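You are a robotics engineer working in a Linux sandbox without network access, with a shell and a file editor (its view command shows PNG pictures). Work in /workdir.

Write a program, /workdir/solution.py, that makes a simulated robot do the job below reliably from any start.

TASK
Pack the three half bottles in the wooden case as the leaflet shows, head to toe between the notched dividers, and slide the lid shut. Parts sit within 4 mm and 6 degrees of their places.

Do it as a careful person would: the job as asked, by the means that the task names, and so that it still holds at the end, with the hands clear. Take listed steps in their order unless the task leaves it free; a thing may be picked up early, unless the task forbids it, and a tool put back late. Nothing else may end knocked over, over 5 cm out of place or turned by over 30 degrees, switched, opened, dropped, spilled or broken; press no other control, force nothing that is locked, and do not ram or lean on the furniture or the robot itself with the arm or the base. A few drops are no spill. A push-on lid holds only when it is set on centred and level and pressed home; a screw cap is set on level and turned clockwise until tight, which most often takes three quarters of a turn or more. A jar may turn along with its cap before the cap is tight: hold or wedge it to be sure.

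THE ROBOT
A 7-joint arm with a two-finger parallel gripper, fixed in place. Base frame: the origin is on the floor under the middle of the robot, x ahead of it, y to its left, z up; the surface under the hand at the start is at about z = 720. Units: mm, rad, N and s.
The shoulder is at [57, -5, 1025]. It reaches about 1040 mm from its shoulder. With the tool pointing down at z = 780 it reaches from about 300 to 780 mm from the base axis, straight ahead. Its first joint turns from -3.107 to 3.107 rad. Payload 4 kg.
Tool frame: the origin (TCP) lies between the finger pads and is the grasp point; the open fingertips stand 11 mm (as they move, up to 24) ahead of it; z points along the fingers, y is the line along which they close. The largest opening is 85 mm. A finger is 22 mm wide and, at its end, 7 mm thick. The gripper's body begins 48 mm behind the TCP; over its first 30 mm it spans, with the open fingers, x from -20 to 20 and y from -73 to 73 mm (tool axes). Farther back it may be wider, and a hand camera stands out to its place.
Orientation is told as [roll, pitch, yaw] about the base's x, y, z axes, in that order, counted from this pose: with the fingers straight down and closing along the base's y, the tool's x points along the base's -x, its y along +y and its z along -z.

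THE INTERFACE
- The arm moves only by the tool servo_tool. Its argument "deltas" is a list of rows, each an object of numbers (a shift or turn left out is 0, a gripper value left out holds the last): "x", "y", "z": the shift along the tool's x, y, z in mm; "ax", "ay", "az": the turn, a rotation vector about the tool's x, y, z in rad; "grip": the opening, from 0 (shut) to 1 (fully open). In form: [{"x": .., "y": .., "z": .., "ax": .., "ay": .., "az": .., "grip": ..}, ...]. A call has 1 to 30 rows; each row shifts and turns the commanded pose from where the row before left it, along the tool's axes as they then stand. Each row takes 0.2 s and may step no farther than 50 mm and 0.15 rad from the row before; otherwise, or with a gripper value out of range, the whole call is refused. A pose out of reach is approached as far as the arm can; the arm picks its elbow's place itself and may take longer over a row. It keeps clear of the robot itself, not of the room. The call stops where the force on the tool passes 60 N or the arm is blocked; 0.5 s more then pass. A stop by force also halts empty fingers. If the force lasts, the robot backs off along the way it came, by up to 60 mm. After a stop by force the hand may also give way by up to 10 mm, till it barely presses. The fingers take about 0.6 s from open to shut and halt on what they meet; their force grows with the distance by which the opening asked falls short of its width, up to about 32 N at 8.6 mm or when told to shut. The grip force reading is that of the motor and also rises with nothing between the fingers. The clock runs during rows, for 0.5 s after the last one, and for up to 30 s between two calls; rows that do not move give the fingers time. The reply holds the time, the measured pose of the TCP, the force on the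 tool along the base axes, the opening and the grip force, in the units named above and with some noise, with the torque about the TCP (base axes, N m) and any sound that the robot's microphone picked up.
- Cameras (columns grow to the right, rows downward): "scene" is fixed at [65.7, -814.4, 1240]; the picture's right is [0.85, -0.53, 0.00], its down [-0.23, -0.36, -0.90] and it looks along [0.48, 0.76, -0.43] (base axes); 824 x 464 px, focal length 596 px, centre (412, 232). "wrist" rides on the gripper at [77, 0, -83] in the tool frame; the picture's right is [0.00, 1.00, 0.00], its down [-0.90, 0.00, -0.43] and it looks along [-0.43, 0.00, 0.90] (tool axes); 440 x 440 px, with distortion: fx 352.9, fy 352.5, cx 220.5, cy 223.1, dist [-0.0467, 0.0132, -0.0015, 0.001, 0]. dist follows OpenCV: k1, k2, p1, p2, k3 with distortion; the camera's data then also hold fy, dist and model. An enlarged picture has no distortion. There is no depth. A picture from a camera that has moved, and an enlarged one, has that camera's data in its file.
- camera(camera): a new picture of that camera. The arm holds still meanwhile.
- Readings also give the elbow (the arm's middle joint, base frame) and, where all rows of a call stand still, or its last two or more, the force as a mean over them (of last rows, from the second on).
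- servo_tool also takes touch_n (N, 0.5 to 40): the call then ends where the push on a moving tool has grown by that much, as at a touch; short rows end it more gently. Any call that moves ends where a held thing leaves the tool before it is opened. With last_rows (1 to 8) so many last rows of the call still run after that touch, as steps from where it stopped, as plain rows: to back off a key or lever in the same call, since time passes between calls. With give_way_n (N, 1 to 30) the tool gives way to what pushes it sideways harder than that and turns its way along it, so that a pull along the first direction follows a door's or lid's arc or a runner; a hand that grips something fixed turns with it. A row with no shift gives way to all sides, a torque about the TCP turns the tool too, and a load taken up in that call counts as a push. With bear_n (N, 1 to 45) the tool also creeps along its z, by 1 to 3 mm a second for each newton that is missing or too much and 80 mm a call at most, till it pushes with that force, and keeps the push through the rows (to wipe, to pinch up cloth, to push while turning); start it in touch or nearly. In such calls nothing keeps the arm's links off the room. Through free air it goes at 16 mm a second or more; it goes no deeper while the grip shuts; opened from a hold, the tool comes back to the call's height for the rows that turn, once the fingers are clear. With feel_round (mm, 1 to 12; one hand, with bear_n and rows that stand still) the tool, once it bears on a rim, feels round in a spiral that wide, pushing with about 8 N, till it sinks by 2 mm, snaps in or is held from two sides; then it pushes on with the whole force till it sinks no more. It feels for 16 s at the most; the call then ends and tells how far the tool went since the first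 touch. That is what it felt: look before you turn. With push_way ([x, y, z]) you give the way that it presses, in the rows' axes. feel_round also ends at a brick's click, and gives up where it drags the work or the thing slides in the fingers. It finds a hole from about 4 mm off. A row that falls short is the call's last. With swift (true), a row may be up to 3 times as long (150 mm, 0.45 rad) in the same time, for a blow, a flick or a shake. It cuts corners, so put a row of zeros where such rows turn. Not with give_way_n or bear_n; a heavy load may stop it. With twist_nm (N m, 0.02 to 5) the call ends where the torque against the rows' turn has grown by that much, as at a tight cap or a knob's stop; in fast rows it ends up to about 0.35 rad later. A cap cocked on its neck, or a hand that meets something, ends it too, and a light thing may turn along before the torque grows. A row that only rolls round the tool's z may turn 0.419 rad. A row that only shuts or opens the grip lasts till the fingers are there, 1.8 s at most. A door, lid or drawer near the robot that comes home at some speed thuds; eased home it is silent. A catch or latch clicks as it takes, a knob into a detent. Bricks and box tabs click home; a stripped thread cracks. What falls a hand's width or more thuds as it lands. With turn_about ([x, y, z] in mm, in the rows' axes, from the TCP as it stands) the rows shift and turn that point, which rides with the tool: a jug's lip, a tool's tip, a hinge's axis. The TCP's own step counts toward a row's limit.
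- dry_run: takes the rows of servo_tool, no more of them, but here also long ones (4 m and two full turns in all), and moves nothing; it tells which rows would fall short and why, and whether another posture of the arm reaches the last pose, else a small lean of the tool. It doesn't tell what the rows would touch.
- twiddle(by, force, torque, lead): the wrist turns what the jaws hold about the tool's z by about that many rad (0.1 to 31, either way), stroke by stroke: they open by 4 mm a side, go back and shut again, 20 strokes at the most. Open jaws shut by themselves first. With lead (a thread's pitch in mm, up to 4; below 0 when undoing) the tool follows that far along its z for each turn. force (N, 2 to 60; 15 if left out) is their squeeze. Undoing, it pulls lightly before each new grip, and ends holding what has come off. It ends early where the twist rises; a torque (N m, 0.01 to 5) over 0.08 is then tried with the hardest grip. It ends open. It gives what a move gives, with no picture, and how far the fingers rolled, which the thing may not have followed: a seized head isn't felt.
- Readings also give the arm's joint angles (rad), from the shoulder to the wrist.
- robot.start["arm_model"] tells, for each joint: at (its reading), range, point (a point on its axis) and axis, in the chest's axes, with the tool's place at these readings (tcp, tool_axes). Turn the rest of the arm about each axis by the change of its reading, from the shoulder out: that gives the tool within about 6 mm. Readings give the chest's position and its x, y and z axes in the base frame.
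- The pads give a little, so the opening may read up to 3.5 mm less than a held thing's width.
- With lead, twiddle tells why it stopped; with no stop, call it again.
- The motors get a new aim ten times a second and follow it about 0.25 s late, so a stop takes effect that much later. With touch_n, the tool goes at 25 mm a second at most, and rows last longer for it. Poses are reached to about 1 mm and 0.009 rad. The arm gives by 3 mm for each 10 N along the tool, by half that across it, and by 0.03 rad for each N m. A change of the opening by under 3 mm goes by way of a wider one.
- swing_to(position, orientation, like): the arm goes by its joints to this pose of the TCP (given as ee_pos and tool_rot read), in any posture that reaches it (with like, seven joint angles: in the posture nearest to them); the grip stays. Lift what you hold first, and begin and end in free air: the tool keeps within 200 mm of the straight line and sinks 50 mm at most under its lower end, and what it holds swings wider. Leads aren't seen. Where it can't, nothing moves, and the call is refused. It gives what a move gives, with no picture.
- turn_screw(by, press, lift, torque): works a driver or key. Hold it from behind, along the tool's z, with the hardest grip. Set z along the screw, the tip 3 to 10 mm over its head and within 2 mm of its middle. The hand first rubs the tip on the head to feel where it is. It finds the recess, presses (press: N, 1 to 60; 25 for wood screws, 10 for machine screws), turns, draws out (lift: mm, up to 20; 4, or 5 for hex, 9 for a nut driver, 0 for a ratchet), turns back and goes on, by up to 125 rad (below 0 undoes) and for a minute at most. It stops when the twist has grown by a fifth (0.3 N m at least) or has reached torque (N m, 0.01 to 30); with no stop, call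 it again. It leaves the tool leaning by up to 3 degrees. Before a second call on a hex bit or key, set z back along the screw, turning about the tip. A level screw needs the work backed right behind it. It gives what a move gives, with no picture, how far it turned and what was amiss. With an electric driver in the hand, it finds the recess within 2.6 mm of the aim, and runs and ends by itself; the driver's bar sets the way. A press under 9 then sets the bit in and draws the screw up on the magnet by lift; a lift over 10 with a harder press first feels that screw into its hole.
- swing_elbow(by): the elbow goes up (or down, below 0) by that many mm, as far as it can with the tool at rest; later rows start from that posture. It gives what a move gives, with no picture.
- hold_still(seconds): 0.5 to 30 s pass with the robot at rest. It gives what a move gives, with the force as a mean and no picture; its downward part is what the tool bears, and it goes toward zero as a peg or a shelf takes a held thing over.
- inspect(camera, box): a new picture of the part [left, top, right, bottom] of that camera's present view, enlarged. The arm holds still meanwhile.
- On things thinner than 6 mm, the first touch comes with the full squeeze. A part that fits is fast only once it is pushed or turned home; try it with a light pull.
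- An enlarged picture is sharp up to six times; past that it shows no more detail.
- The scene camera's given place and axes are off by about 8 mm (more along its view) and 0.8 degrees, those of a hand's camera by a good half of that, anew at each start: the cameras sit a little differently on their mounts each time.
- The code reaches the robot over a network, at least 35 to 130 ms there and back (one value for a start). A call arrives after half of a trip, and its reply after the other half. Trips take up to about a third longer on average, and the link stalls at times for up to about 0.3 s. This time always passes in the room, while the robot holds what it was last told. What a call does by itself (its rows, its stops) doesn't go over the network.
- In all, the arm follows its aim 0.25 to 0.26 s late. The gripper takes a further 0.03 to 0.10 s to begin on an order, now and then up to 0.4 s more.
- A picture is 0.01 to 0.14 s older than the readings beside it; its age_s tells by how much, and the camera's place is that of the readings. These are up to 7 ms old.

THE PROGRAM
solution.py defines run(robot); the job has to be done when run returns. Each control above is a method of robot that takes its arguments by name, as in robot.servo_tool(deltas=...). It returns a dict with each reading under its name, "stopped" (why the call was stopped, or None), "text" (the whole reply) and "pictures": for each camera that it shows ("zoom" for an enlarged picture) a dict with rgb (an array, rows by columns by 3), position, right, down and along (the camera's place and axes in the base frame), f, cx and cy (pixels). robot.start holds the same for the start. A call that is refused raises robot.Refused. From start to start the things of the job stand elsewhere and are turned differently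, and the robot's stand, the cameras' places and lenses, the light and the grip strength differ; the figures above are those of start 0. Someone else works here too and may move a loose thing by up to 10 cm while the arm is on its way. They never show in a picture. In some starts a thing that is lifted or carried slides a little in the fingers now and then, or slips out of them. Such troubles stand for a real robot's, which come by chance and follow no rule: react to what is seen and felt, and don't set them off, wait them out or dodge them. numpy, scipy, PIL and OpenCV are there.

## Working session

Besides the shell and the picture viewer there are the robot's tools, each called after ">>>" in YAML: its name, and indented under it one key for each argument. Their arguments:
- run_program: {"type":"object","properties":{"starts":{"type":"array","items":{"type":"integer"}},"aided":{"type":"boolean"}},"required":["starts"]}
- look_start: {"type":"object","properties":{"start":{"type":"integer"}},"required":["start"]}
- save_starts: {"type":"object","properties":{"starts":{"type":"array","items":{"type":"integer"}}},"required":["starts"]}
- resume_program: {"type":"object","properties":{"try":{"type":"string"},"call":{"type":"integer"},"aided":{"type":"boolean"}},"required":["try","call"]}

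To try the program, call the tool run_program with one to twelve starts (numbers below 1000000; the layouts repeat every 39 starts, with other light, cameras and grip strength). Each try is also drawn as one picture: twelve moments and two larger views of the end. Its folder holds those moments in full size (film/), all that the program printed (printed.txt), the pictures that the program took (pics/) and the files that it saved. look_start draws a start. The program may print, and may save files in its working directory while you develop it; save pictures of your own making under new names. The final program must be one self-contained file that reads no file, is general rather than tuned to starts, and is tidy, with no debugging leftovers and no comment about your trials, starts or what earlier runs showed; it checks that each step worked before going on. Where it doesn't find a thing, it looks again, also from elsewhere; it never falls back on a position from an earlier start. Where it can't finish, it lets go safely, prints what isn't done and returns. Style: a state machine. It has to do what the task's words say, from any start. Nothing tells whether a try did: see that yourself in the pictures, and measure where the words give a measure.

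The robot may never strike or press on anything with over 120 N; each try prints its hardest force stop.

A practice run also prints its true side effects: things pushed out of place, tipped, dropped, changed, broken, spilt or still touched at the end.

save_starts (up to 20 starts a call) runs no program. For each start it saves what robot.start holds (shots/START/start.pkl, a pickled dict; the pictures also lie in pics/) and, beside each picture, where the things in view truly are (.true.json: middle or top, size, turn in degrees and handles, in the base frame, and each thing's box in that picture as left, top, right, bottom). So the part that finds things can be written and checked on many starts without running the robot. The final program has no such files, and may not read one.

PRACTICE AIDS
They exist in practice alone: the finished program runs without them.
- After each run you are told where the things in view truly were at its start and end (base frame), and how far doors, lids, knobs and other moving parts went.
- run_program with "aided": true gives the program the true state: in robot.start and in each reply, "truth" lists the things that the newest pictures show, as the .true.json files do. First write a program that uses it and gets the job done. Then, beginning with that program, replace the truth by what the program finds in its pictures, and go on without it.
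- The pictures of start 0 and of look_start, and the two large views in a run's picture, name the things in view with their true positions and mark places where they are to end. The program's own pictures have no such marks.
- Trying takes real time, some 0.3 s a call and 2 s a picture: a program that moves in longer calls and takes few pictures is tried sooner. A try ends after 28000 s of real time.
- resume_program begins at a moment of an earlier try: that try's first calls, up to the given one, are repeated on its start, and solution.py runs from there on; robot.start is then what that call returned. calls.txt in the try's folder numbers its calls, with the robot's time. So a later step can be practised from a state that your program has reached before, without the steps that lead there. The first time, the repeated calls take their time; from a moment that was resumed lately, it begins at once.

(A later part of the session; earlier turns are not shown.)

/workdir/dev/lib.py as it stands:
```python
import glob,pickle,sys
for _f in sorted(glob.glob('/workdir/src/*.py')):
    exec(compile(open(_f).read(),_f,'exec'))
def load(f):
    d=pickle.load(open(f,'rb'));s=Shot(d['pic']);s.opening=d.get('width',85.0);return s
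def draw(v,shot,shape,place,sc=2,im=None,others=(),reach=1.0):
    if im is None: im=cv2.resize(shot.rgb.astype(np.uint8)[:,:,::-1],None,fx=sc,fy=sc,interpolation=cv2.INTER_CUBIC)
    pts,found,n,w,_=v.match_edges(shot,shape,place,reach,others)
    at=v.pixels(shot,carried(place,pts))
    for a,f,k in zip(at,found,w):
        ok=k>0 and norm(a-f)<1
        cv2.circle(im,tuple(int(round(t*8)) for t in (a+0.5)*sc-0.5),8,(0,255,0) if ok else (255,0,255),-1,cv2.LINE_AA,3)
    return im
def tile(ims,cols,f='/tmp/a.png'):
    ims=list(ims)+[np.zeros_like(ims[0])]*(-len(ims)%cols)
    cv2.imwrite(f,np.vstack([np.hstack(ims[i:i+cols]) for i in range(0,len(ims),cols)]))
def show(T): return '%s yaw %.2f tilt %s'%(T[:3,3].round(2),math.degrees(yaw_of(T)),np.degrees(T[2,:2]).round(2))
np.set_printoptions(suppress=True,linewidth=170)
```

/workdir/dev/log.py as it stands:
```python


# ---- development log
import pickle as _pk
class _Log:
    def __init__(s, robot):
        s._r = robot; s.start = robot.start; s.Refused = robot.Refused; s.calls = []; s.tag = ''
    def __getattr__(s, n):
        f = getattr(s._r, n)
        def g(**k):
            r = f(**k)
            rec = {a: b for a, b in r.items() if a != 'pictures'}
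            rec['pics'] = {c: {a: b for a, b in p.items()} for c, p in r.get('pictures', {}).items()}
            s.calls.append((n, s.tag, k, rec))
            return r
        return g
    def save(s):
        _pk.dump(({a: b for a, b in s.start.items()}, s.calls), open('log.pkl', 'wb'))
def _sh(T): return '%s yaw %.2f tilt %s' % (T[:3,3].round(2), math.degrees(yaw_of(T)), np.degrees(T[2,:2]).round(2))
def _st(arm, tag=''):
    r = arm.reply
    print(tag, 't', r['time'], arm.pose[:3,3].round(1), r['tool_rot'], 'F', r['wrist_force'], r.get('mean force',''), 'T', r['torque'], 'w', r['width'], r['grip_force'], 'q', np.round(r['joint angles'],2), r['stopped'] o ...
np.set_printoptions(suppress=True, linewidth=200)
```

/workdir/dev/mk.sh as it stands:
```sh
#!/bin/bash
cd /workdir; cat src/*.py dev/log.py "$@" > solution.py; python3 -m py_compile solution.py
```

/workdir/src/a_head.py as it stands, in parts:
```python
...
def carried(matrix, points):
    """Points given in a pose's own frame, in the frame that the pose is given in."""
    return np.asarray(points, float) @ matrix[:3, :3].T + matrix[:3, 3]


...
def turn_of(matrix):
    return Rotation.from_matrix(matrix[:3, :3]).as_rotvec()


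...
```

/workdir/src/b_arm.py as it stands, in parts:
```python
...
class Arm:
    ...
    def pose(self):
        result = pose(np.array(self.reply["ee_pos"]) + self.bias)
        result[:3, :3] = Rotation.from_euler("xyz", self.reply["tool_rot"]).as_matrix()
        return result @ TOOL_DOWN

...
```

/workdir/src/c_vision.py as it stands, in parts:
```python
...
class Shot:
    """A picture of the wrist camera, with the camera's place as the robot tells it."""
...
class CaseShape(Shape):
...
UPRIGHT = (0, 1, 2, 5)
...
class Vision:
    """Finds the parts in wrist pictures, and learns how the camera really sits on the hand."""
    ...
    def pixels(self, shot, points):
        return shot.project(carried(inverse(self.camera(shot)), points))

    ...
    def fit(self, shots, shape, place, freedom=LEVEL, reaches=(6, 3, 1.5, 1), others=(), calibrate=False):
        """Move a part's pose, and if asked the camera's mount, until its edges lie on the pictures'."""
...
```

>>> run_program:
  starts: [2,12,15,26]
  aided: true

```text
start 2: the program ran to its end; ended at 58 s after 39 calls; force stops 0; side effects: none; picture: runs/006_start2/film.png
truly, at the start (base frame, mm): wooden case middle [685.0, 51.0, 769.0], turned -95.0 degrees; wide notched divider middle [510.0, 350.0, 745.0], turned -90.0 degrees; wide notched divider middle [550.0, 350.0, 745.0], turned -90.0 degrees; narrow notched divider middle [510.0, -250.0, 745.0], turned -90.0 degrees; narrow notched divider middle [550.0, -250.0, 745.0], turned -90.0 degrees; red wine half bottle middle [784.0, 350.0, 763.0], turned 180.0 degrees; white wine half bottle middle [710.0, 350.0, 763.0], turned 0.0 degrees; rose wine half bottle middle [636.0, 350.0, 763.0], turned 180.0 degrees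; sliding lid middle [717.0, -264.0, 757.0], turned -90.0 degrees
truly, at the end (base frame, mm): wooden case middle [685.0, 51.0, 769.0], turned -95.0 degrees; wide notched divider middle [510.0, 350.0, 745.0], turned -90.0 degrees; wide notched divider middle [550.0, 350.0, 745.0], turned -90.0 degrees; narrow notched divider middle [510.0, -250.0, 745.0], turned -90.0 degrees; narrow notched divider middle [550.0, -250.0, 745.0], turned -90.0 degrees; red wine half bottle middle [784.0, 350.0, 763.0], turned 180.0 degrees; white wine half bottle middle [710.0, 350.0, 763.0], turned 0.0 degrees; rose wine half bottle middle [636.0, 350.0, 763.0], turned 180.0 degrees; sliding lid middle [717.0, -264.0, 757.0], turned -90.0 degrees; leaflet middle [983.0, 147.0, 853.0], turned -92.0 degrees
    err [0.4515 0.0036] pred j7 -1.62
     t 37.8 [ 650.5   24.6 1045.9] [-0.152, 0.002, 1.573] F [0.9, 0.5, 0.0] [-0.13, -0.21, 0.09] T [-0.02, 0.01, 0.04] w 85.4 0.0 q [ 0.48  0.68  0.95  1.1  -0.59  1.45 -1.24] 
nar t 40.6 [ 529.  -260.8  929.4] [0.0, -0.004, 1.574] F [0.4, 1.1, 0.2]  T [-0.03, 0.01, -0.04] w 85.4 0.1 q [-0.05  0.74  0.87  1.37 -0.58  1.29 -0.62] 
    err [1.1826 0.0051] pred j7 -1.06
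     t 41.6 [ 529.4 -260.5  929.7] [0.0, -0.004, 1.574] F [0.4, -0.6, 0.1] [0.38, -0.13, -0.26] T [0.03, 0.01, -0.02] w 85.4 0.2 q [-0.04  0.74  0.87  1.37 -0.57  1.29 -0.62] 
lid t 45.9 [ 650.9 -264.1  981. ] [0.0, 0.396, 3.135] F [-0.6, 0.5, 0.3]  T [0.01, 0.02, -0.01] w 85.4 0.1 q [-0.3   0.63  0.39  1.3  -0.54  0.97  0.82] 
    err [0.9812 0.0077] pred j7 0.51
     t 46.9 [ 650.8 -264.   981.5] [0.0, 0.396, 3.135] F [-0.1, 0.5, 0.1] [0.18, -0.14, 0.03] T [0.0, 0.04, 0.01] w 85.4 0.1 q [-0.3   0.63  0.39  1.3  -0.54  0.97  0.82] 
wide t 51.2 [527.9 361.3 930. ] [-0.002, -0.002, -1.571] F [-0.4, 0.1, -0.1]  T [-0.01, 0.0, 0.0] w 85.4 0.0 q [ 0.69  0.76  0.06  1.1  -0.04  1.28  0.94] 
    err [2.1572 0.0028] pred j7 0.92
     t 52.1 [527.7 360.6 929.6] [-0.002, 0.0, -1.573] F [0.6, 0.0, 0.2] [-0.17, 0.12, -0.03] T [0.0, -0.01, -0.01] w 85.4 0.1 q [ 0.69  0.76  0.06  1.11 -0.05  1.28  0.94] 
bott t 56.4 [648.1 350.  937.6] [0.002, 0.401, -3.136] F [0.9, -1.1, 0.4]  T [0.04, -0.02, -0.01] w 85.4 0.1 q [ 0.92  0.79  0.57  1.19 -0.24  0.9  -0.45] 
    err [0.4534 0.0052] pred j7 -0.64
     t 57.4 [647.7 350.1 937.7] [0.0, 0.401, -3.135] F [0.1, -0.2, -0.8] [0.16, 0.08, -0.1] T [0.01, -0.05, -0.02] w 85.4 0.1 q [ 0.92  0.79  0.57  1.19 -0.23  0.9  -0.45] 
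{'stopped': None, 'text': 'would fall short: row 2 (row 2: joint 4 at its end (1 is at the shoulder); short by 248.0 mm and 0.0 rad; no clear posture reaches the last pose from here)', 'would fall short': 'row 2 (row 2: joint 4 at its end (1 is at the shoulder); short by 248.0 mm and 0.0 rad; no clear posture reaches the last pose from here)', 'pictures': {}}
{'stopped': None, 'text': 'would fall short: row 2 (row 2: joint 7 at its end (1 is at the shoulder); short by 0.0 mm and 0.855 rad; another posture of the arm reaches the last pose)', 'would fall short': 'row 2 (row 2: joint 7 at its end (1 is at the shoulder); short by 0.0 mm and 0.855 rad; another posture of the arm reaches the last pose)', 'pictures': {}}
{'stopped': None, 'text': 'every row is in reach', 'every row is in reach': '', 'pictures': {}}

start 12: the program ran to its end; ended at 59 s after 39 calls; force stops 0; side effects: none; picture: runs/006_start12/film.png
truly, at the start (base frame, mm): wooden case middle [517.0, 62.0, 769.0], turned -90.0 degrees; wide notched divider middle [360.0, 350.0, 745.0], turned -90.0 degrees; wide notched divider middle [400.0, 350.0, 745.0], turned -90.0 degrees; narrow notched divider middle [360.0, -250.0, 745.0], turned -90.0 degrees; narrow notched divider middle [400.0, -250.0, 745.0], turned -90.0 degrees; red wine half bottle middle [634.0, 350.0, 763.0], turned 180.0 degrees; white wine half bottle middle [560.0, 350.0, 763.0], turned 0.0 degrees; rose wine half bottle middle [486.0, 350.0, 763.0], turned 180.0 degrees; sliding lid middle [567.0, -264.0, 757.0], turned -90.0 degrees
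truly, at the end (base frame, mm): wooden case middle [517.0, 62.0, 769.0], turned -90.0 degrees; wide notched divider middle [360.0, 350.0, 745.0], turned -90.0 degrees; wide notched divider middle [400.0, 350.0, 745.0], turned -90.0 degrees; narrow notched divider middle [360.0, -250.0, 745.0], turned -90.0 degrees; narrow notched divider middle [400.0, -250.0, 745.0], turned -90.0 degrees; red wine half bottle middle [634.0, 350.0, 763.0], turned 180.0 degrees; white wine half bottle middle [560.0, 350.0, 763.0], turned 0.0 degrees; rose wine half bottle middle [486.0, 350.0, 763.0], turned 180.0 degrees; sliding lid middle [567.0, -264.0, 757.0], turned -90.0 degrees
76] 
    err [0.7711 0.0031] pred j7 -1.67
     t 39.2 [ 482.2   36.5 1045.9] [-0.152, -0.002, 1.574] F [0.6, 0.6, 0.0] [0.01, 0.12, -0.15] T [0.02, 0.01, 0.0] w 85.2 0.1 q [-0.24  0.2  -0.41  1.66  0.11  1.14 -1.76] 
nar t 42.0 [ 377.7 -259.3  929.4] [0.0, 0.002, 1.571] F [-0.7, 0.1, 0.0]  T [0.01, -0.03, -0.03] w 85.2 0.1 q [-0.82  0.38 -0.18  1.8   0.08  0.97 -0.96] 
    err [2.7815 0.002 ] pred j7 -0.89
     t 43.0 [ 378.  -258.8  929.8] [0.0, 0.004, 1.571] F [0.5, 0.9, 0.4] [0.0, -0.09, -0.08] T [0.0, 0.04, -0.01] w 85.2 0.1 q [-0.82  0.38 -0.18  1.8   0.08  0.97 -0.97] 
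lid t 47.3 [ 501.2 -265.9  981.9] [-0.005, 0.398, 3.135] F [0.2, -0.4, -0.2]  T [-0.01, 0.0, 0.02] w 85.2 0.1 q [-1.21  0.44 -0.73  1.72  0.11  0.74  0.5 ] 
    err [2.0448 0.0068] pred j7 0.69
     t 48.2 [ 501.1 -265.9  981.9] [-0.005, 0.398, 3.133] F [-0.3, -0.1, 0.3] [-0.02, 0.24, 0.43] T [0.02, 0.04, -0.01] w 85.2 0.0 q [-1.21  0.44 -0.73  1.72  0.11  0.74  0.5 ] 
wide t 52.5 [376.5 360.3 927.4] [0.0, -0.005, -1.566] F [0.2, 0.2, -0.7]  T [0.02, -0.05, -0.01] w 85.2 0.0 q [ 0.32  0.69 -0.91  1.55  0.58  1.19  0.24] 
    err [4.4953 0.0069] pred j7 0.73
     t 53.5 [376.7 360.  927.9] [0.0, -0.004, -1.567] F [0.0, -0.2, -0.5] [-0.2, 0.07, -0.12] T [0.01, 0.0, 0.0] w 85.2 0.0 q [ 0.32  0.69 -0.91  1.55  0.57  1.19  0.24] 
bott t 57.8 [497.4 350.5 938.2] [-0.004, 0.4, 3.14] F [-0.1, 0.1, -0.8]  T [0.0, 0.04, 0.01] w 85.2 0.0 q [ 0.63  0.54 -0.3   1.61  0.63  0.84 -1.26] 
    err [0.7857 0.0037] pred j7 -0.83
     t 58.7 [497.3 350.3 938.5] [-0.002, 0.4, 3.142] F [0.1, 0.9, 0.6] [0.11, -0.24, 0.13] T [-0.01, -0.01, -0.01] w 85.2 0.1 q [ 0.63  0.54 -0.3   1.61  0.63  0.84 -1.26] 
{'stopped': None, 'text': 'would fall short: row 2 (row 2: joint 4 at its end (1 is at the shoulder); short by 101.0 mm and 0.0 rad; no clear posture reaches the last pose from here)', 'would fall short': 'row 2 (row 2: joint 4 at its end (1 is at the shoulder); short by 101.0 mm and 0.0 rad; no clear posture reaches the last pose from here)', 'pictures': {}}
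{'stopped': None, 'text': 'would fall short: row 2 (row 2: joint 7 at its end (1 is at the shoulder); short by 0.0 mm and 0.733 rad; another posture of the arm reaches the last pose)', 'would fall short': 'row 2 (row 2: joint 7 at its end (1 is at the shoulder); short by 0.0 mm and 0.733 rad; another posture of the arm reaches the last pose)', 'pictures': {}}
{'stopped': None, 'text': 'every row is in reach', 'every row is in reach': '', 'pictures': {}}

start 15: the program ran to its end; ended at 59 s after 39 calls; force stops 0; side effects: none; picture: runs/006_start15/film.png
truly, at the start (base frame, mm): wooden case middle [597.0, 101.0, 769.0], turned -92.0 degrees; wide notched divider middle [460.0, 400.0, 745.0], turned -90.0 degrees; wide notched divider middle [500.0, 400.0, 745.0], turned -90.0 degrees; narrow notched divider middle [460.0, -200.0, 745.0], turned -90.0 degrees; narrow notched divider middle [500.0, -200.0, 745.0], turned -90.0 degrees; red wine half bottle middle [734.0, 400.0, 763.0], turned 180.0 degrees; white wine half bottle middle [660.0, 400.0, 763.0], turned 0.0 degrees; rose wine half bottle middle [586.0, 400.0, 763.0], turned 180.0 degrees; sliding lid middle [667.0, -214.0, 757.0], turned -90.0 degrees
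truly, at the end (base frame, mm): wooden case middle [597.0, 101.0, 769.0], turned -92.0 degrees; wide notched divider middle [460.0, 400.0, 745.0], turned -90.0 degrees; wide notched divider middle [500.0, 400.0, 745.0], turned -90.0 degrees; narrow notched divider middle [460.0, -200.0, 745.0], turned -90.0 degrees; narrow notched divider middle [500.0, -200.0, 745.0], turned -90.0 degrees; red wine half bottle middle [734.0, 400.0, 763.0], turned 180.0 degrees; white wine half bottle middle [660.0, 400.0, 763.0], turned 0.0 degrees; rose wine half bottle middle [586.0, 400.0, 763.0], turned 180.0 degrees; sliding lid middle [667.0, -214.0, 757.0], turned -90.0 degrees; leaflet middle [936.0, 244.0, 853.0], turned -91.0 degrees
63 0.0073] pred j7 -1.73
     t 38.9 [ 561.5   73.4 1044.9] [-0.157, -0.002, 1.571] F [-0.5, 0.1, -0.1] [-0.01, 0.26, 0.25] T [-0.04, -0.01, -0.01] w 85.1 0.2 q [ 0.01  0.38 -0.21  1.41  0.12  1.21 -1.81] 
nar t 41.9 [ 479.2 -210.8  930.9] [0.0, 0.003, 1.572] F [-0.5, -0.9, -0.2]  T [0.01, 0.02, -0.02] w 85.1 0.1 q [-0.54  0.49 -0.11  1.6   0.06  1.05 -1.15] 
    err [1.1365 0.0032] pred j7 -1.11
     t 42.9 [ 479.2 -210.9  930.8] [0.0, 0.003, 1.572] F [0.5, 0.3, 0.9] [0.02, -0.19, -0.18] T [-0.03, -0.02, 0.02] w 85.1 0.0 q [-0.54  0.49 -0.11  1.6   0.06  1.05 -1.15] 
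lid t 47.1 [ 599.6 -213.5  982.2] [-0.002, 0.401, 3.136] F [-1.8, -0.5, 0.0]  T [0.06, -0.01, 0.01] w 85.1 0.0 q [-0.87  0.54 -0.63  1.54  0.23  0.78  0.24] 
    err [1.0003 0.0052] pred j7 0.47
     t 48.1 [ 599.6 -213.5  982.2] [-0.002, 0.4, 3.136] F [-0.2, 0.1, 0.7] [-0.07, 0.07, -0.13] T [0.0, -0.02, -0.02] w 85.1 0.1 q [-0.87  0.54 -0.62  1.54  0.23  0.78  0.24] 
wide t 52.3 [479.2 410.3 928.8] [-0.005, -0.002, -1.569] F [-1.0, 0.0, -0.6]  T [-0.01, 0.03, -0.04] w 85.1 0.0 q [ 0.43  0.88 -0.79  1.1   0.59  1.38  0.44] 
    err [1.5389 0.0057] pred j7 0.80
     t 53.3 [479.2 409.9 929.2] [-0.003, 0.0, -1.569] F [-0.3, -0.4, 0.4] [0.06, -0.15, 0.1] T [-0.04, 0.01, 0.02] w 85.1 0.0 q [ 0.43  0.88 -0.8   1.1   0.59  1.38  0.44] 
bott t 57.5 [597.2 401.8 938.3] [0.002, 0.4, -3.138] F [-0.5, -0.1, 0.2]  T [-0.03, 0.04, -0.03] w 85.1 0.2 q [ 0.62  0.77 -0.3   1.18  0.6   1.   -1.08] 
    err [1.9606 0.0034] pred j7 -0.76
     t 58.5 [597.1 401.9 938. ] [0.002, 0.4, -3.138] F [0.9, -0.2, -0.2] [-0.2, -0.05, 0.01] T [0.02, -0.02, -0.05] w 85.1 0.1 q [ 0.62  0.77 -0.3   1.18  0.6   1.   -1.08] 
{'stopped': None, 'text': 'would fall short: row 2 (row 2: joint 4 at its end (1 is at the shoulder); short by 230.0 mm and 0.0 rad; no clear posture reaches the last pose from here)', 'would fall short': 'row 2 (row 2: joint 4 at its end (1 is at the shoulder); short by 230.0 mm and 0.0 rad; no clear posture reaches the last pose from here)', 'pictures': {}}
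{'stopped': None, 'text': 'would fall short: row 2 (row 2: joint 7 at its end (1 is at the shoulder); short by 1.0 mm and 0.96 rad; another posture of the arm reaches the last pose)', 'would fall short': 'row 2 (row 2: joint 7 at its end (1 is at the shoulder); short by 1.0 mm and 0.96 rad; another posture of the arm reaches the last pose)', 'pictures': {}}
{'stopped': None, 'text': 'every row is in reach', 'every row is in reach': '', 'pictures': {}}

start 26: the program ran to its end; ended at 61 s after 39 calls; force stops 0; side effects: none; picture: runs/006_start26/film.png
truly, at the start (base frame, mm): wooden case middle [544.0, 108.0, 769.0], turned 87.0 degrees; wide notched divider middle [410.0, 400.0, 745.0], turned -90.0 degrees; wide notched divider middle [450.0, 400.0, 745.0], turned -90.0 degrees; narrow notched divider middle [410.0, -200.0, 745.0], turned -90.0 degrees; narrow notched divider middle [450.0, -200.0, 745.0], turned -90.0 degrees; red wine half bottle middle [684.0, 400.0, 763.0], turned 180.0 degrees; white wine half bottle middle [610.0, 400.0, 763.0], turned 0.0 degrees; rose wine half bottle middle [536.0, 400.0, 763.0], turned 180.0 degrees; sliding lid middle [617.0, -214.0, 757.0], turned -90.0 degrees
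truly, at the end (base frame, mm): wooden case middle [544.0, 108.0, 769.0], turned 87.0 degrees; wide notched divider middle [410.0, 400.0, 745.0], turned -90.0 degrees; wide notched divider middle [450.0, 400.0, 745.0], turned -90.0 degrees; narrow notched divider middle [410.0, -200.0, 745.0], turned -90.0 degrees; narrow notched divider middle [450.0, -200.0, 745.0], turned -90.0 degrees; red wine half bottle middle [684.0, 400.0, 763.0], turned 180.0 degrees; white wine half bottle middle [610.0, 400.0, 763.0], turned 0.0 degrees; rose wine half bottle middle [536.0, 400.0, 763.0], turned 180.0 degrees; sliding lid middle [617.0, -214.0, 757.0], turned -90.0 degrees; leaflet middle [851.0, 287.0, 853.0], turned -89.0 degrees
rr [1.8139 0.0074] pred j7 -1.77
     t 41.0 [ 509.5   81.7 1043.7] [-0.147, 0.002, 1.566] F [0.7, -0.2, 0.0] [-0.16, -0.1, -0.44] T [0.0, 0.0, 0.0] w 85.1 0.0 q [-0.57  0.51 -1.2   1.55  0.57  1.3  -2.26] 
nar t 43.9 [ 431.1 -210.2  929.5] [-0.009, -0.003, 1.576] F [0.0, -0.3, -0.5]  T [0.01, 0.0, -0.02] w 85.1 0.1 q [-1.25  0.72 -1.22  1.73  0.72  1.21 -1.72] 
    err [1.3294 0.0108] pred j7 -1.05
     t 44.9 [ 431.2 -210.   929.7] [0.0, -0.005, 1.576] F [-1.1, -0.5, -0.2] [0.25, 0.15, -0.04] T [0.01, 0.01, 0.04] w 85.1 0.1 q [-1.25  0.73 -1.21  1.72  0.72  1.22 -1.72] 
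lid t 49.2 [ 551.2 -215.5  982.7] [0.003, 0.401, -3.14] F [0.4, -0.3, 0.7]  T [-0.02, 0.01, 0.01] w 85.1 0.1 q [-1.31  0.95 -1.59  1.67  1.1   1.16 -0.39] 
    err [1.8735 0.003 ] pred j7 0.52
     t 50.2 [ 551.1 -215.5  982.6] [0.003, 0.401, -3.14] F [-0.9, 0.0, -0.8] [0.1, 0.19, 0.08] T [0.01, 0.0, 0.04] w 85.1 0.1 q [-1.31  0.95 -1.59  1.67  1.1   1.16 -0.39] 
wide t 54.7 [430.9 412.1 928.9] [-0.002, 0.0, -1.58] F [0.1, -0.4, -0.3]  T [-0.03, 0.02, 0.0] w 85.1 0.1 q [ 0.3   1.07 -1.39  1.25  1.04  1.57  0.06] 
    err [2.1161 0.0094] pred j7 0.73
     t 55.7 [431.  411.7 929.2] [-0.001, -0.002, -1.571] F [0.2, -0.1, -0.3] [0.03, -0.29, -0.35] T [-0.03, -0.02, -0.01] w 85.1 0.0 q [ 0.3   1.07 -1.39  1.25  1.04  1.57  0.07] 
bott t 60.0 [547.8 400.1 938.4] [-0.005, 0.405, 3.137] F [-0.1, -0.5, 0.2]  T [0.0, 0.0, 0.03] w 85.1 0.1 q [ 0.33  0.89 -1.03  1.33  1.17  1.26 -1.48] 
    err [0.7758 0.0073] pred j7 -0.83
     t 61.0 [547.8 400.  938.5] [-0.005, 0.405, 3.137] F [0.0, -0.1, 0.3] [-0.11, -0.08, 0.24] T [-0.02, 0.0, 0.02] w 85.1 0.0 q [ 0.33  0.89 -1.03  1.33  1.17  1.26 -1.48] 
{'stopped': None, 'text': 'would fall short: row 2 (row 2: joint 4 at its end (1 is at the shoulder); short by 180.0 mm and 0.0 rad; no clear posture reaches the last pose from here)', 'would fall short': 'row 2 (row 2: joint 4 at its end (1 is at the shoulder); short by 180.0 mm and 0.0 rad; no clear posture reaches the last pose from here)', 'pictures': {}}
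{'stopped': None, 'text': 'would fall short: row 2 (row 2: joint 7 at its end (1 is at the shoulder); short by 0.0 mm and 0.908 rad; another posture of the arm reaches the last pose)', 'would fall short': 'row 2 (row 2: joint 7 at its end (1 is at the shoulder); short by 0.0 mm and 0.908 rad; another posture of the arm reaches the last pose)', 'pictures': {}}
{'stopped': None, 'text': 'every row is in reach', 'every row is in reach': '', 'pictures': {}}
```

```bash
cd /workdir; python3 - <<'EOF'
s=open('dev/log.py').read()
s=s.replace("def _st(arm, tag=''):","_DBG = open('dbg.txt', 'w', buffering=1)\ndef _p(*a): print(*a, file=_DBG)\ndef _st(arm, tag=''):").replace("    print(tag, 't'","    _p(tag, 't'")
open('dev/log.py','w').write(s)
EOF
cat >> dev/lib.py <<'EOF'
def runlog(d):
    start,calls=pickle.load(open(d+'/log.pkl','rb'));out=[];w=start['width'];truth={}
    for n,tag,k,rec in calls:
        w=rec.get('width',w)
        for t in rec.get('truth') or []: truth.setdefault((t['name'],t['tilt']),t)
        for c,p in rec['pics'].items():
            if k.get('camera')=='wrist':
                s=Shot(p);s.opening=w;s.tag=tag;s.pic=p;s.truth=rec.get('truth');out.append(s)
    return start,calls,out,truth
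EOF
cat > dev/t2.py <<'EOF'
exec(open('/workdir/dev/lib.py').read())
C=CaseShape();ims=[];M={}
for st in (2,12,15,26):
    start,calls,S,tr=runlog(f'/workdir/runs/006_start{st}')
    t=tr['wooden case',0];print(st,t['centre'],t['yaw'])
    for idx in (range(8),range(3,8),[0,1,2,5,6,7],[3,4,5,7]):
        v=Vision()
        f=v.fit([S[i] for i in idx],C,pose((*t['centre'][:2],720),Z*math.radians(t['yaw'])),UPRIGHT,(12,8,5,3,2,1.5,1,1),calibrate=True)
        print('  ',show(f.pose),round(f.share,2),f.seen,round(f.scatter,3),v.mount[:3,3].round(2),turn_of(v.mount).round(4))
        M.setdefault(st,(v.mount,f.pose))
    if st in (2,15): ims+=[S[i].rgb.astype(np.uint8)[:,:,::-1] for i in (0,1,2,6,8,9,10,11)]
tile(ims,4);pickle.dump(M,open('/workdir/dev/M.pkl','wb'))
EOF
python3 dev/t2.py
```

```text
2 [685.0, 51.0, 769.0] -95.0
   [685.36  50.68 719.99] yaw -95.44 tilt [0. 0.] 0.95 2418 0.234 [ 2.58  0.15 -9.12] [ 0.0068 -0.005  -0.0008]
   [685.37  50.68 719.98] yaw -95.35 tilt [0. 0.] 0.98 1886 0.239 [ 2.62  0.1  -9.1 ] [ 0.0067 -0.0049 -0.0024]
   [685.46  50.69 719.82] yaw -95.44 tilt [0. 0.] 0.94 1663 0.225 [ 2.71 -0.37 -9.08] [ 0.0054 -0.0053 -0.0009]
   [685.87  50.65 717.38] yaw -95.40 tilt [0. 0.] 0.98 1555 0.235 [ 2.3  -1.57 -6.82] [ 0.005  -0.0043 -0.0014]
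12 [517.0, 62.0, 769.0] -90.0
   [517.35  61.45 720.05] yaw -90.06 tilt [0. 0.] 0.96 2491 0.234 [ 1.4  -3.09 -4.15] [ 0.0022 -0.0099  0.0059]
   [517.35  61.44 720.08] yaw -90.02 tilt [0. 0.] 0.98 1908 0.235 [ 1.32 -2.85 -4.1 ] [ 0.0028 -0.0096  0.0053]
   [517.38  61.47 719.99] yaw -90.09 tilt [0. 0.] 0.94 1729 0.231 [ 1.34 -3.24 -4.14] [ 0.0018 -0.0098  0.0065]
   [517.47  61.45 719.42] yaw -90.00 tilt [0. 0.] 1.0 1563 0.237 [ 1.52 -3.17 -3.54] [ 0.0027 -0.01    0.0047]
15 [597.0, 101.0, 769.0] -92.0
   [596.82 102.41 719.43] yaw -91.83 tilt [0. 0.] 0.97 2533 0.24 [-4.01  2.1   2.55] [-0.0013  0.002   0.0028]
   [596.81 102.44 719.58] yaw -91.91 tilt [0. 0.] 0.99 1861 0.244 [-4.19  1.83  2.38] [-0.0021  0.0022  0.0041]
   [596.8  102.38 719.47] yaw -91.81 tilt [0. 0.] 0.97 1770 0.231 [-3.95  2.21  2.58] [-0.001   0.0019  0.0023]
   [596.94 102.42 718.98] yaw -91.92 tilt [0. 0.] 0.99 1520 0.237 [-4.29  1.77  2.88] [-0.0017  0.0024  0.0046]
26 [544.0, 108.0, 769.0] 87.0
   [544.36 108.32 719.55] yaw 86.85 tilt [0. 0.] 0.95 2587 0.221 [ 6.03 -5.52  6.47] [0.0056 0.0041 0.005 ]
   [544.38 108.33 719.55] yaw 86.81 tilt [0. 0.] 0.95 1940 0.207 [ 6.05 -5.59  6.48] [0.0054 0.0039 0.0057]
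   [544.34 108.31 719.58] yaw 86.90 tilt [0. 0.] 0.96 1805 0.22 [ 6.07 -5.38  6.43] [0.006  0.004  0.0041]
   [544.42 108.33 719.31] yaw 86.82 tilt [0. 0.] 0.94 1584 0.212 [ 6.   -5.72  6.73] [0.0053 0.004  0.0056]
```

View /tmp/a.png

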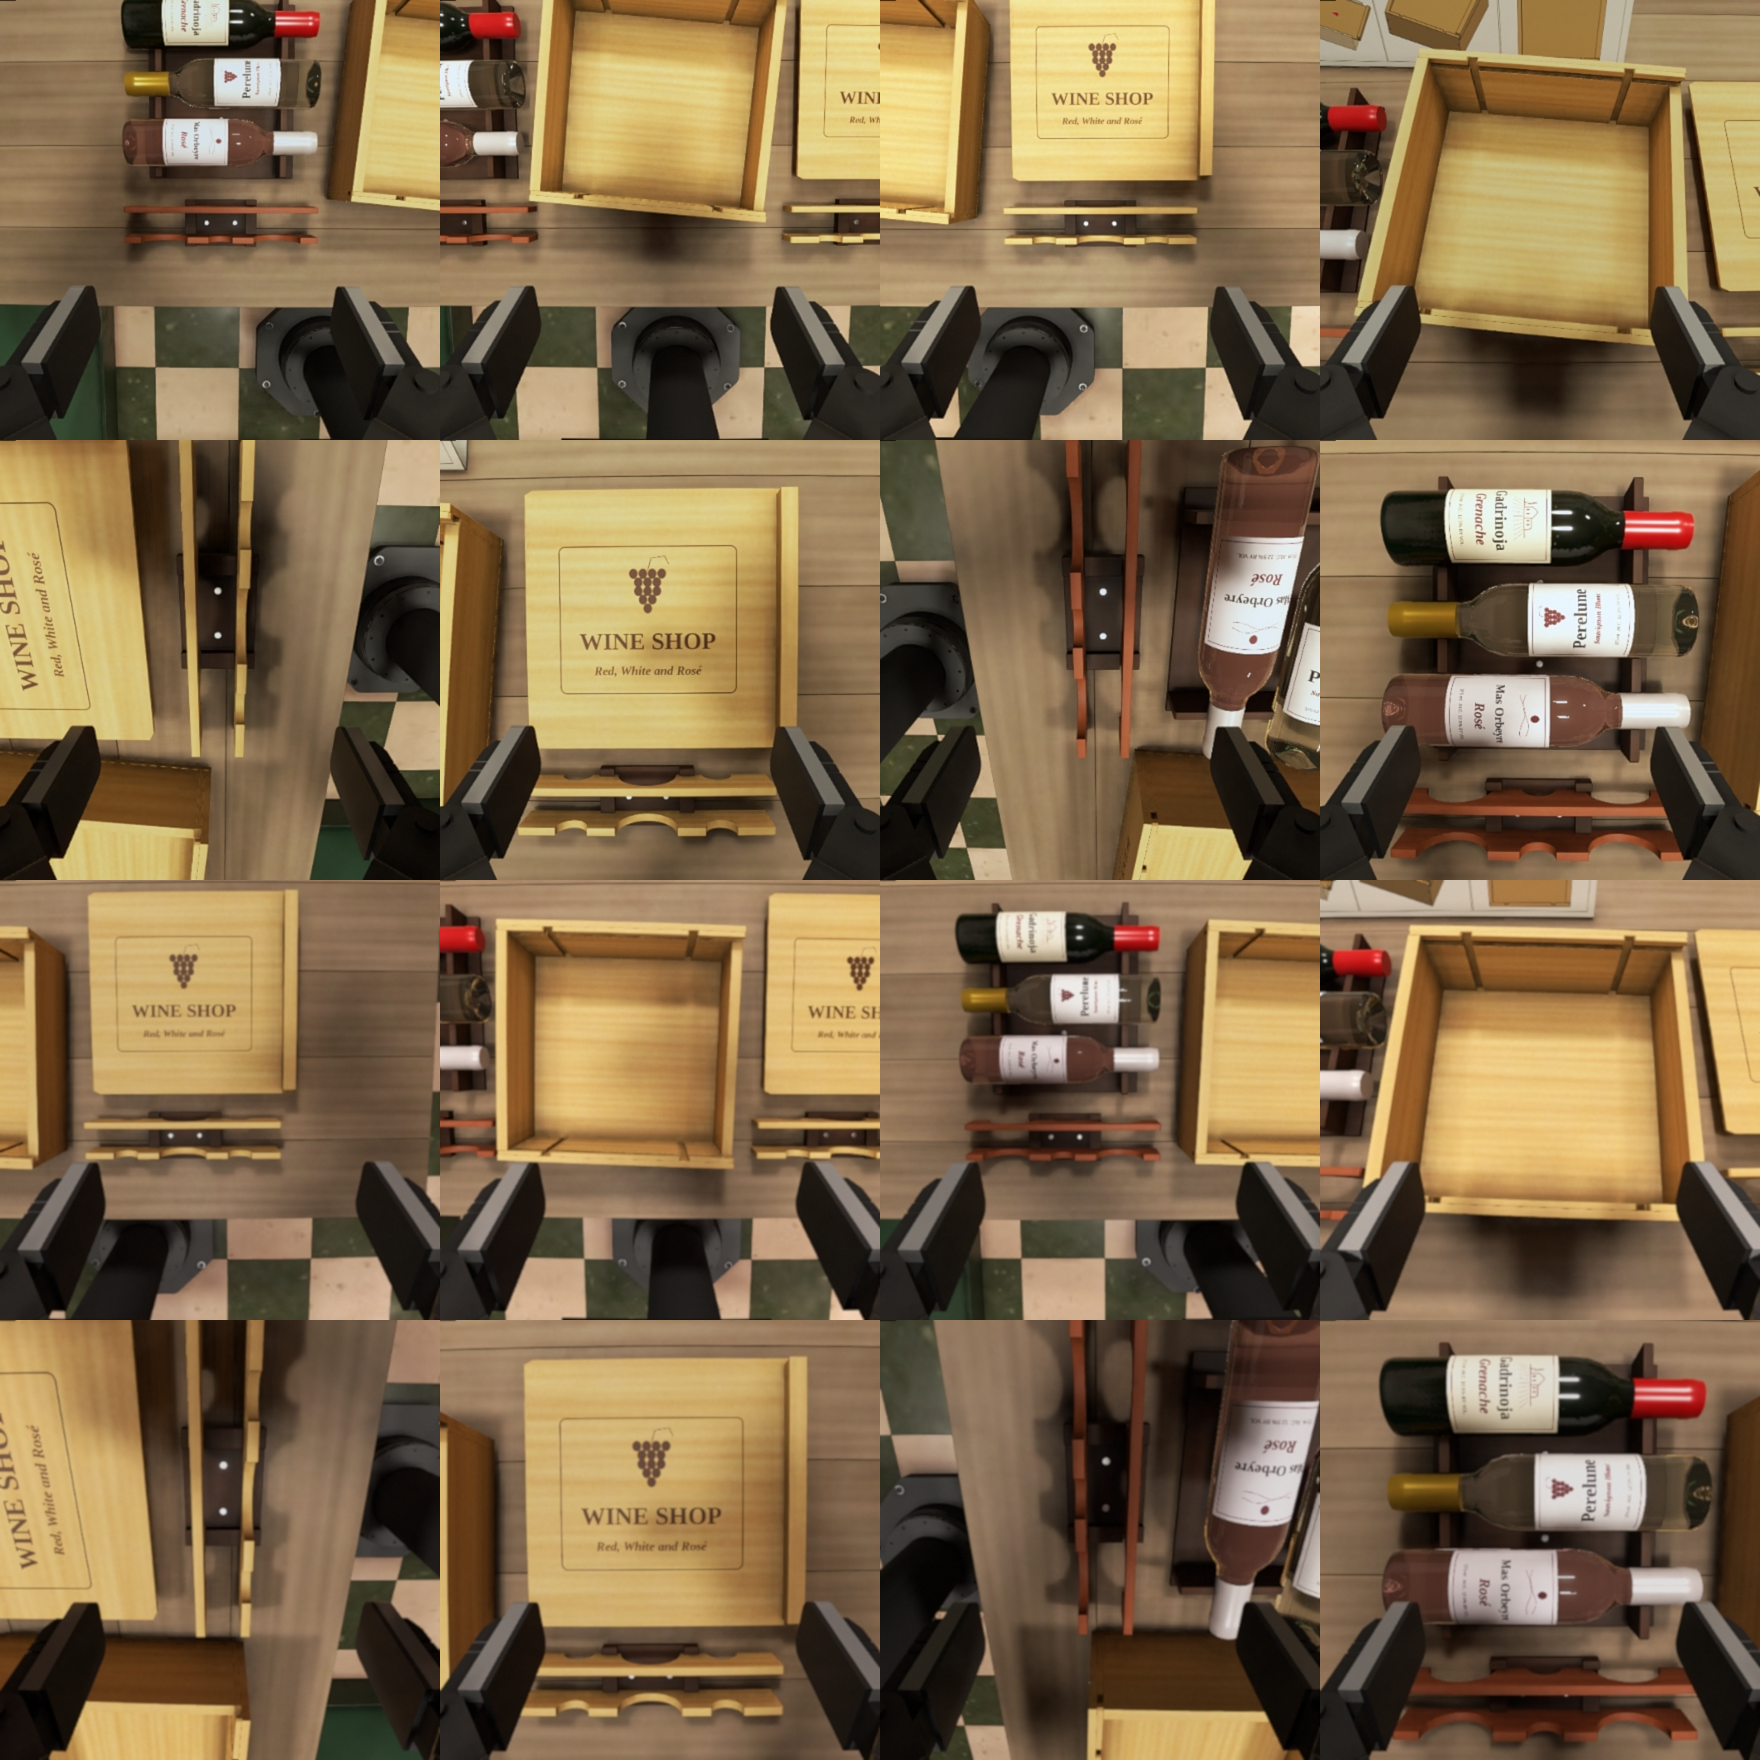

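```bash
cd /workdir; head -qn1 runs/006_start{2,12,15,26}/printed.txt; cat >> dev/lib.py <<'EOF'
def ortho(v,s,T,ru,rv,res,grid=10):
    a=np.arange(ru[0],ru[1],res);b=np.arange(rv[0],rv[1],res)
    A,B=np.meshgrid(a,b);uv=v.pixels(s,carried(T,np.dstack([A,B,0*A]))).astype(np.float32)
    im=cv2.remap(s.rgb.astype(np.uint8),uv[...,0],uv[...,1],cv2.INTER_CUBIC)[:,:,::-1].copy()
    for t in np.arange(np.ceil(ru[0]/grid)*grid,ru[1],grid):
        k=int(round((t-ru[0])/res));im[::6,min(k,len(a)-1)]=(255,255,0);cv2.putText(im,'%g'%t,(k+2,12),0,0.35,(0,255,0))
    for t in np.arange(np.ceil(rv[0]/grid)*grid,rv[1],grid):
        k=int(round((t-rv[0])/res));im[min(k,len(b)-1),::6]=(255,255,0);cv2.putText(im,'%g'%t,(2,k-2),0,0.35,(0,255,0))
    return im
EOF
cat > dev/t3.py <<'EOF'
exec(open('/workdir/dev/lib.py').read())
M=pickle.load(open('/workdir/dev/M.pkl','rb'))
start,calls,S,tr=runlog('/workdir/runs/006_start2');v=Vision();v.mount=M[2][0]
h=-math.pi/2
ims=[ortho(v,S[11],pose((710,350,763),-Z*h),(-130,130),(-40,40),0.18),ortho(v,S[11],pose((784,350,763),Z*h),(-130,130),(-40,40),0.18),
ortho(v,S[11],pose((710,350,793),-Z*h),(-130,130),(-15,15),0.18),ortho(v,S[11],pose((784,350,793),Z*h),(-130,130),(-15,15),0.18)]
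L=np.hstack([ortho(v,S[9],pose((717,-264,752),Z*h),(-140,-50),(60,140),0.187),ortho(v,S[9],pose((717,-264,752),Z*h),(50,140),(60,140),0.187),ortho(v,S[9],pose((717,-264,768),Z*h),(50,140),(60,140),0.187)])
w=ims[0].shape[1];cv2.imwrite('/tmp/a.png',np.vstack(ims+[cv2.resize(L,(w,L.shape[0]))]))
EOF
python3 dev/t3.py
```

```text
[0.74570259 0.07429524 0.24984588]
[ 0.36494557 -0.01146336  0.06008149]
[-0.06872075  0.97632224  0.02895946]
[ 0.3015784   0.59846191 -0.09848275]
```

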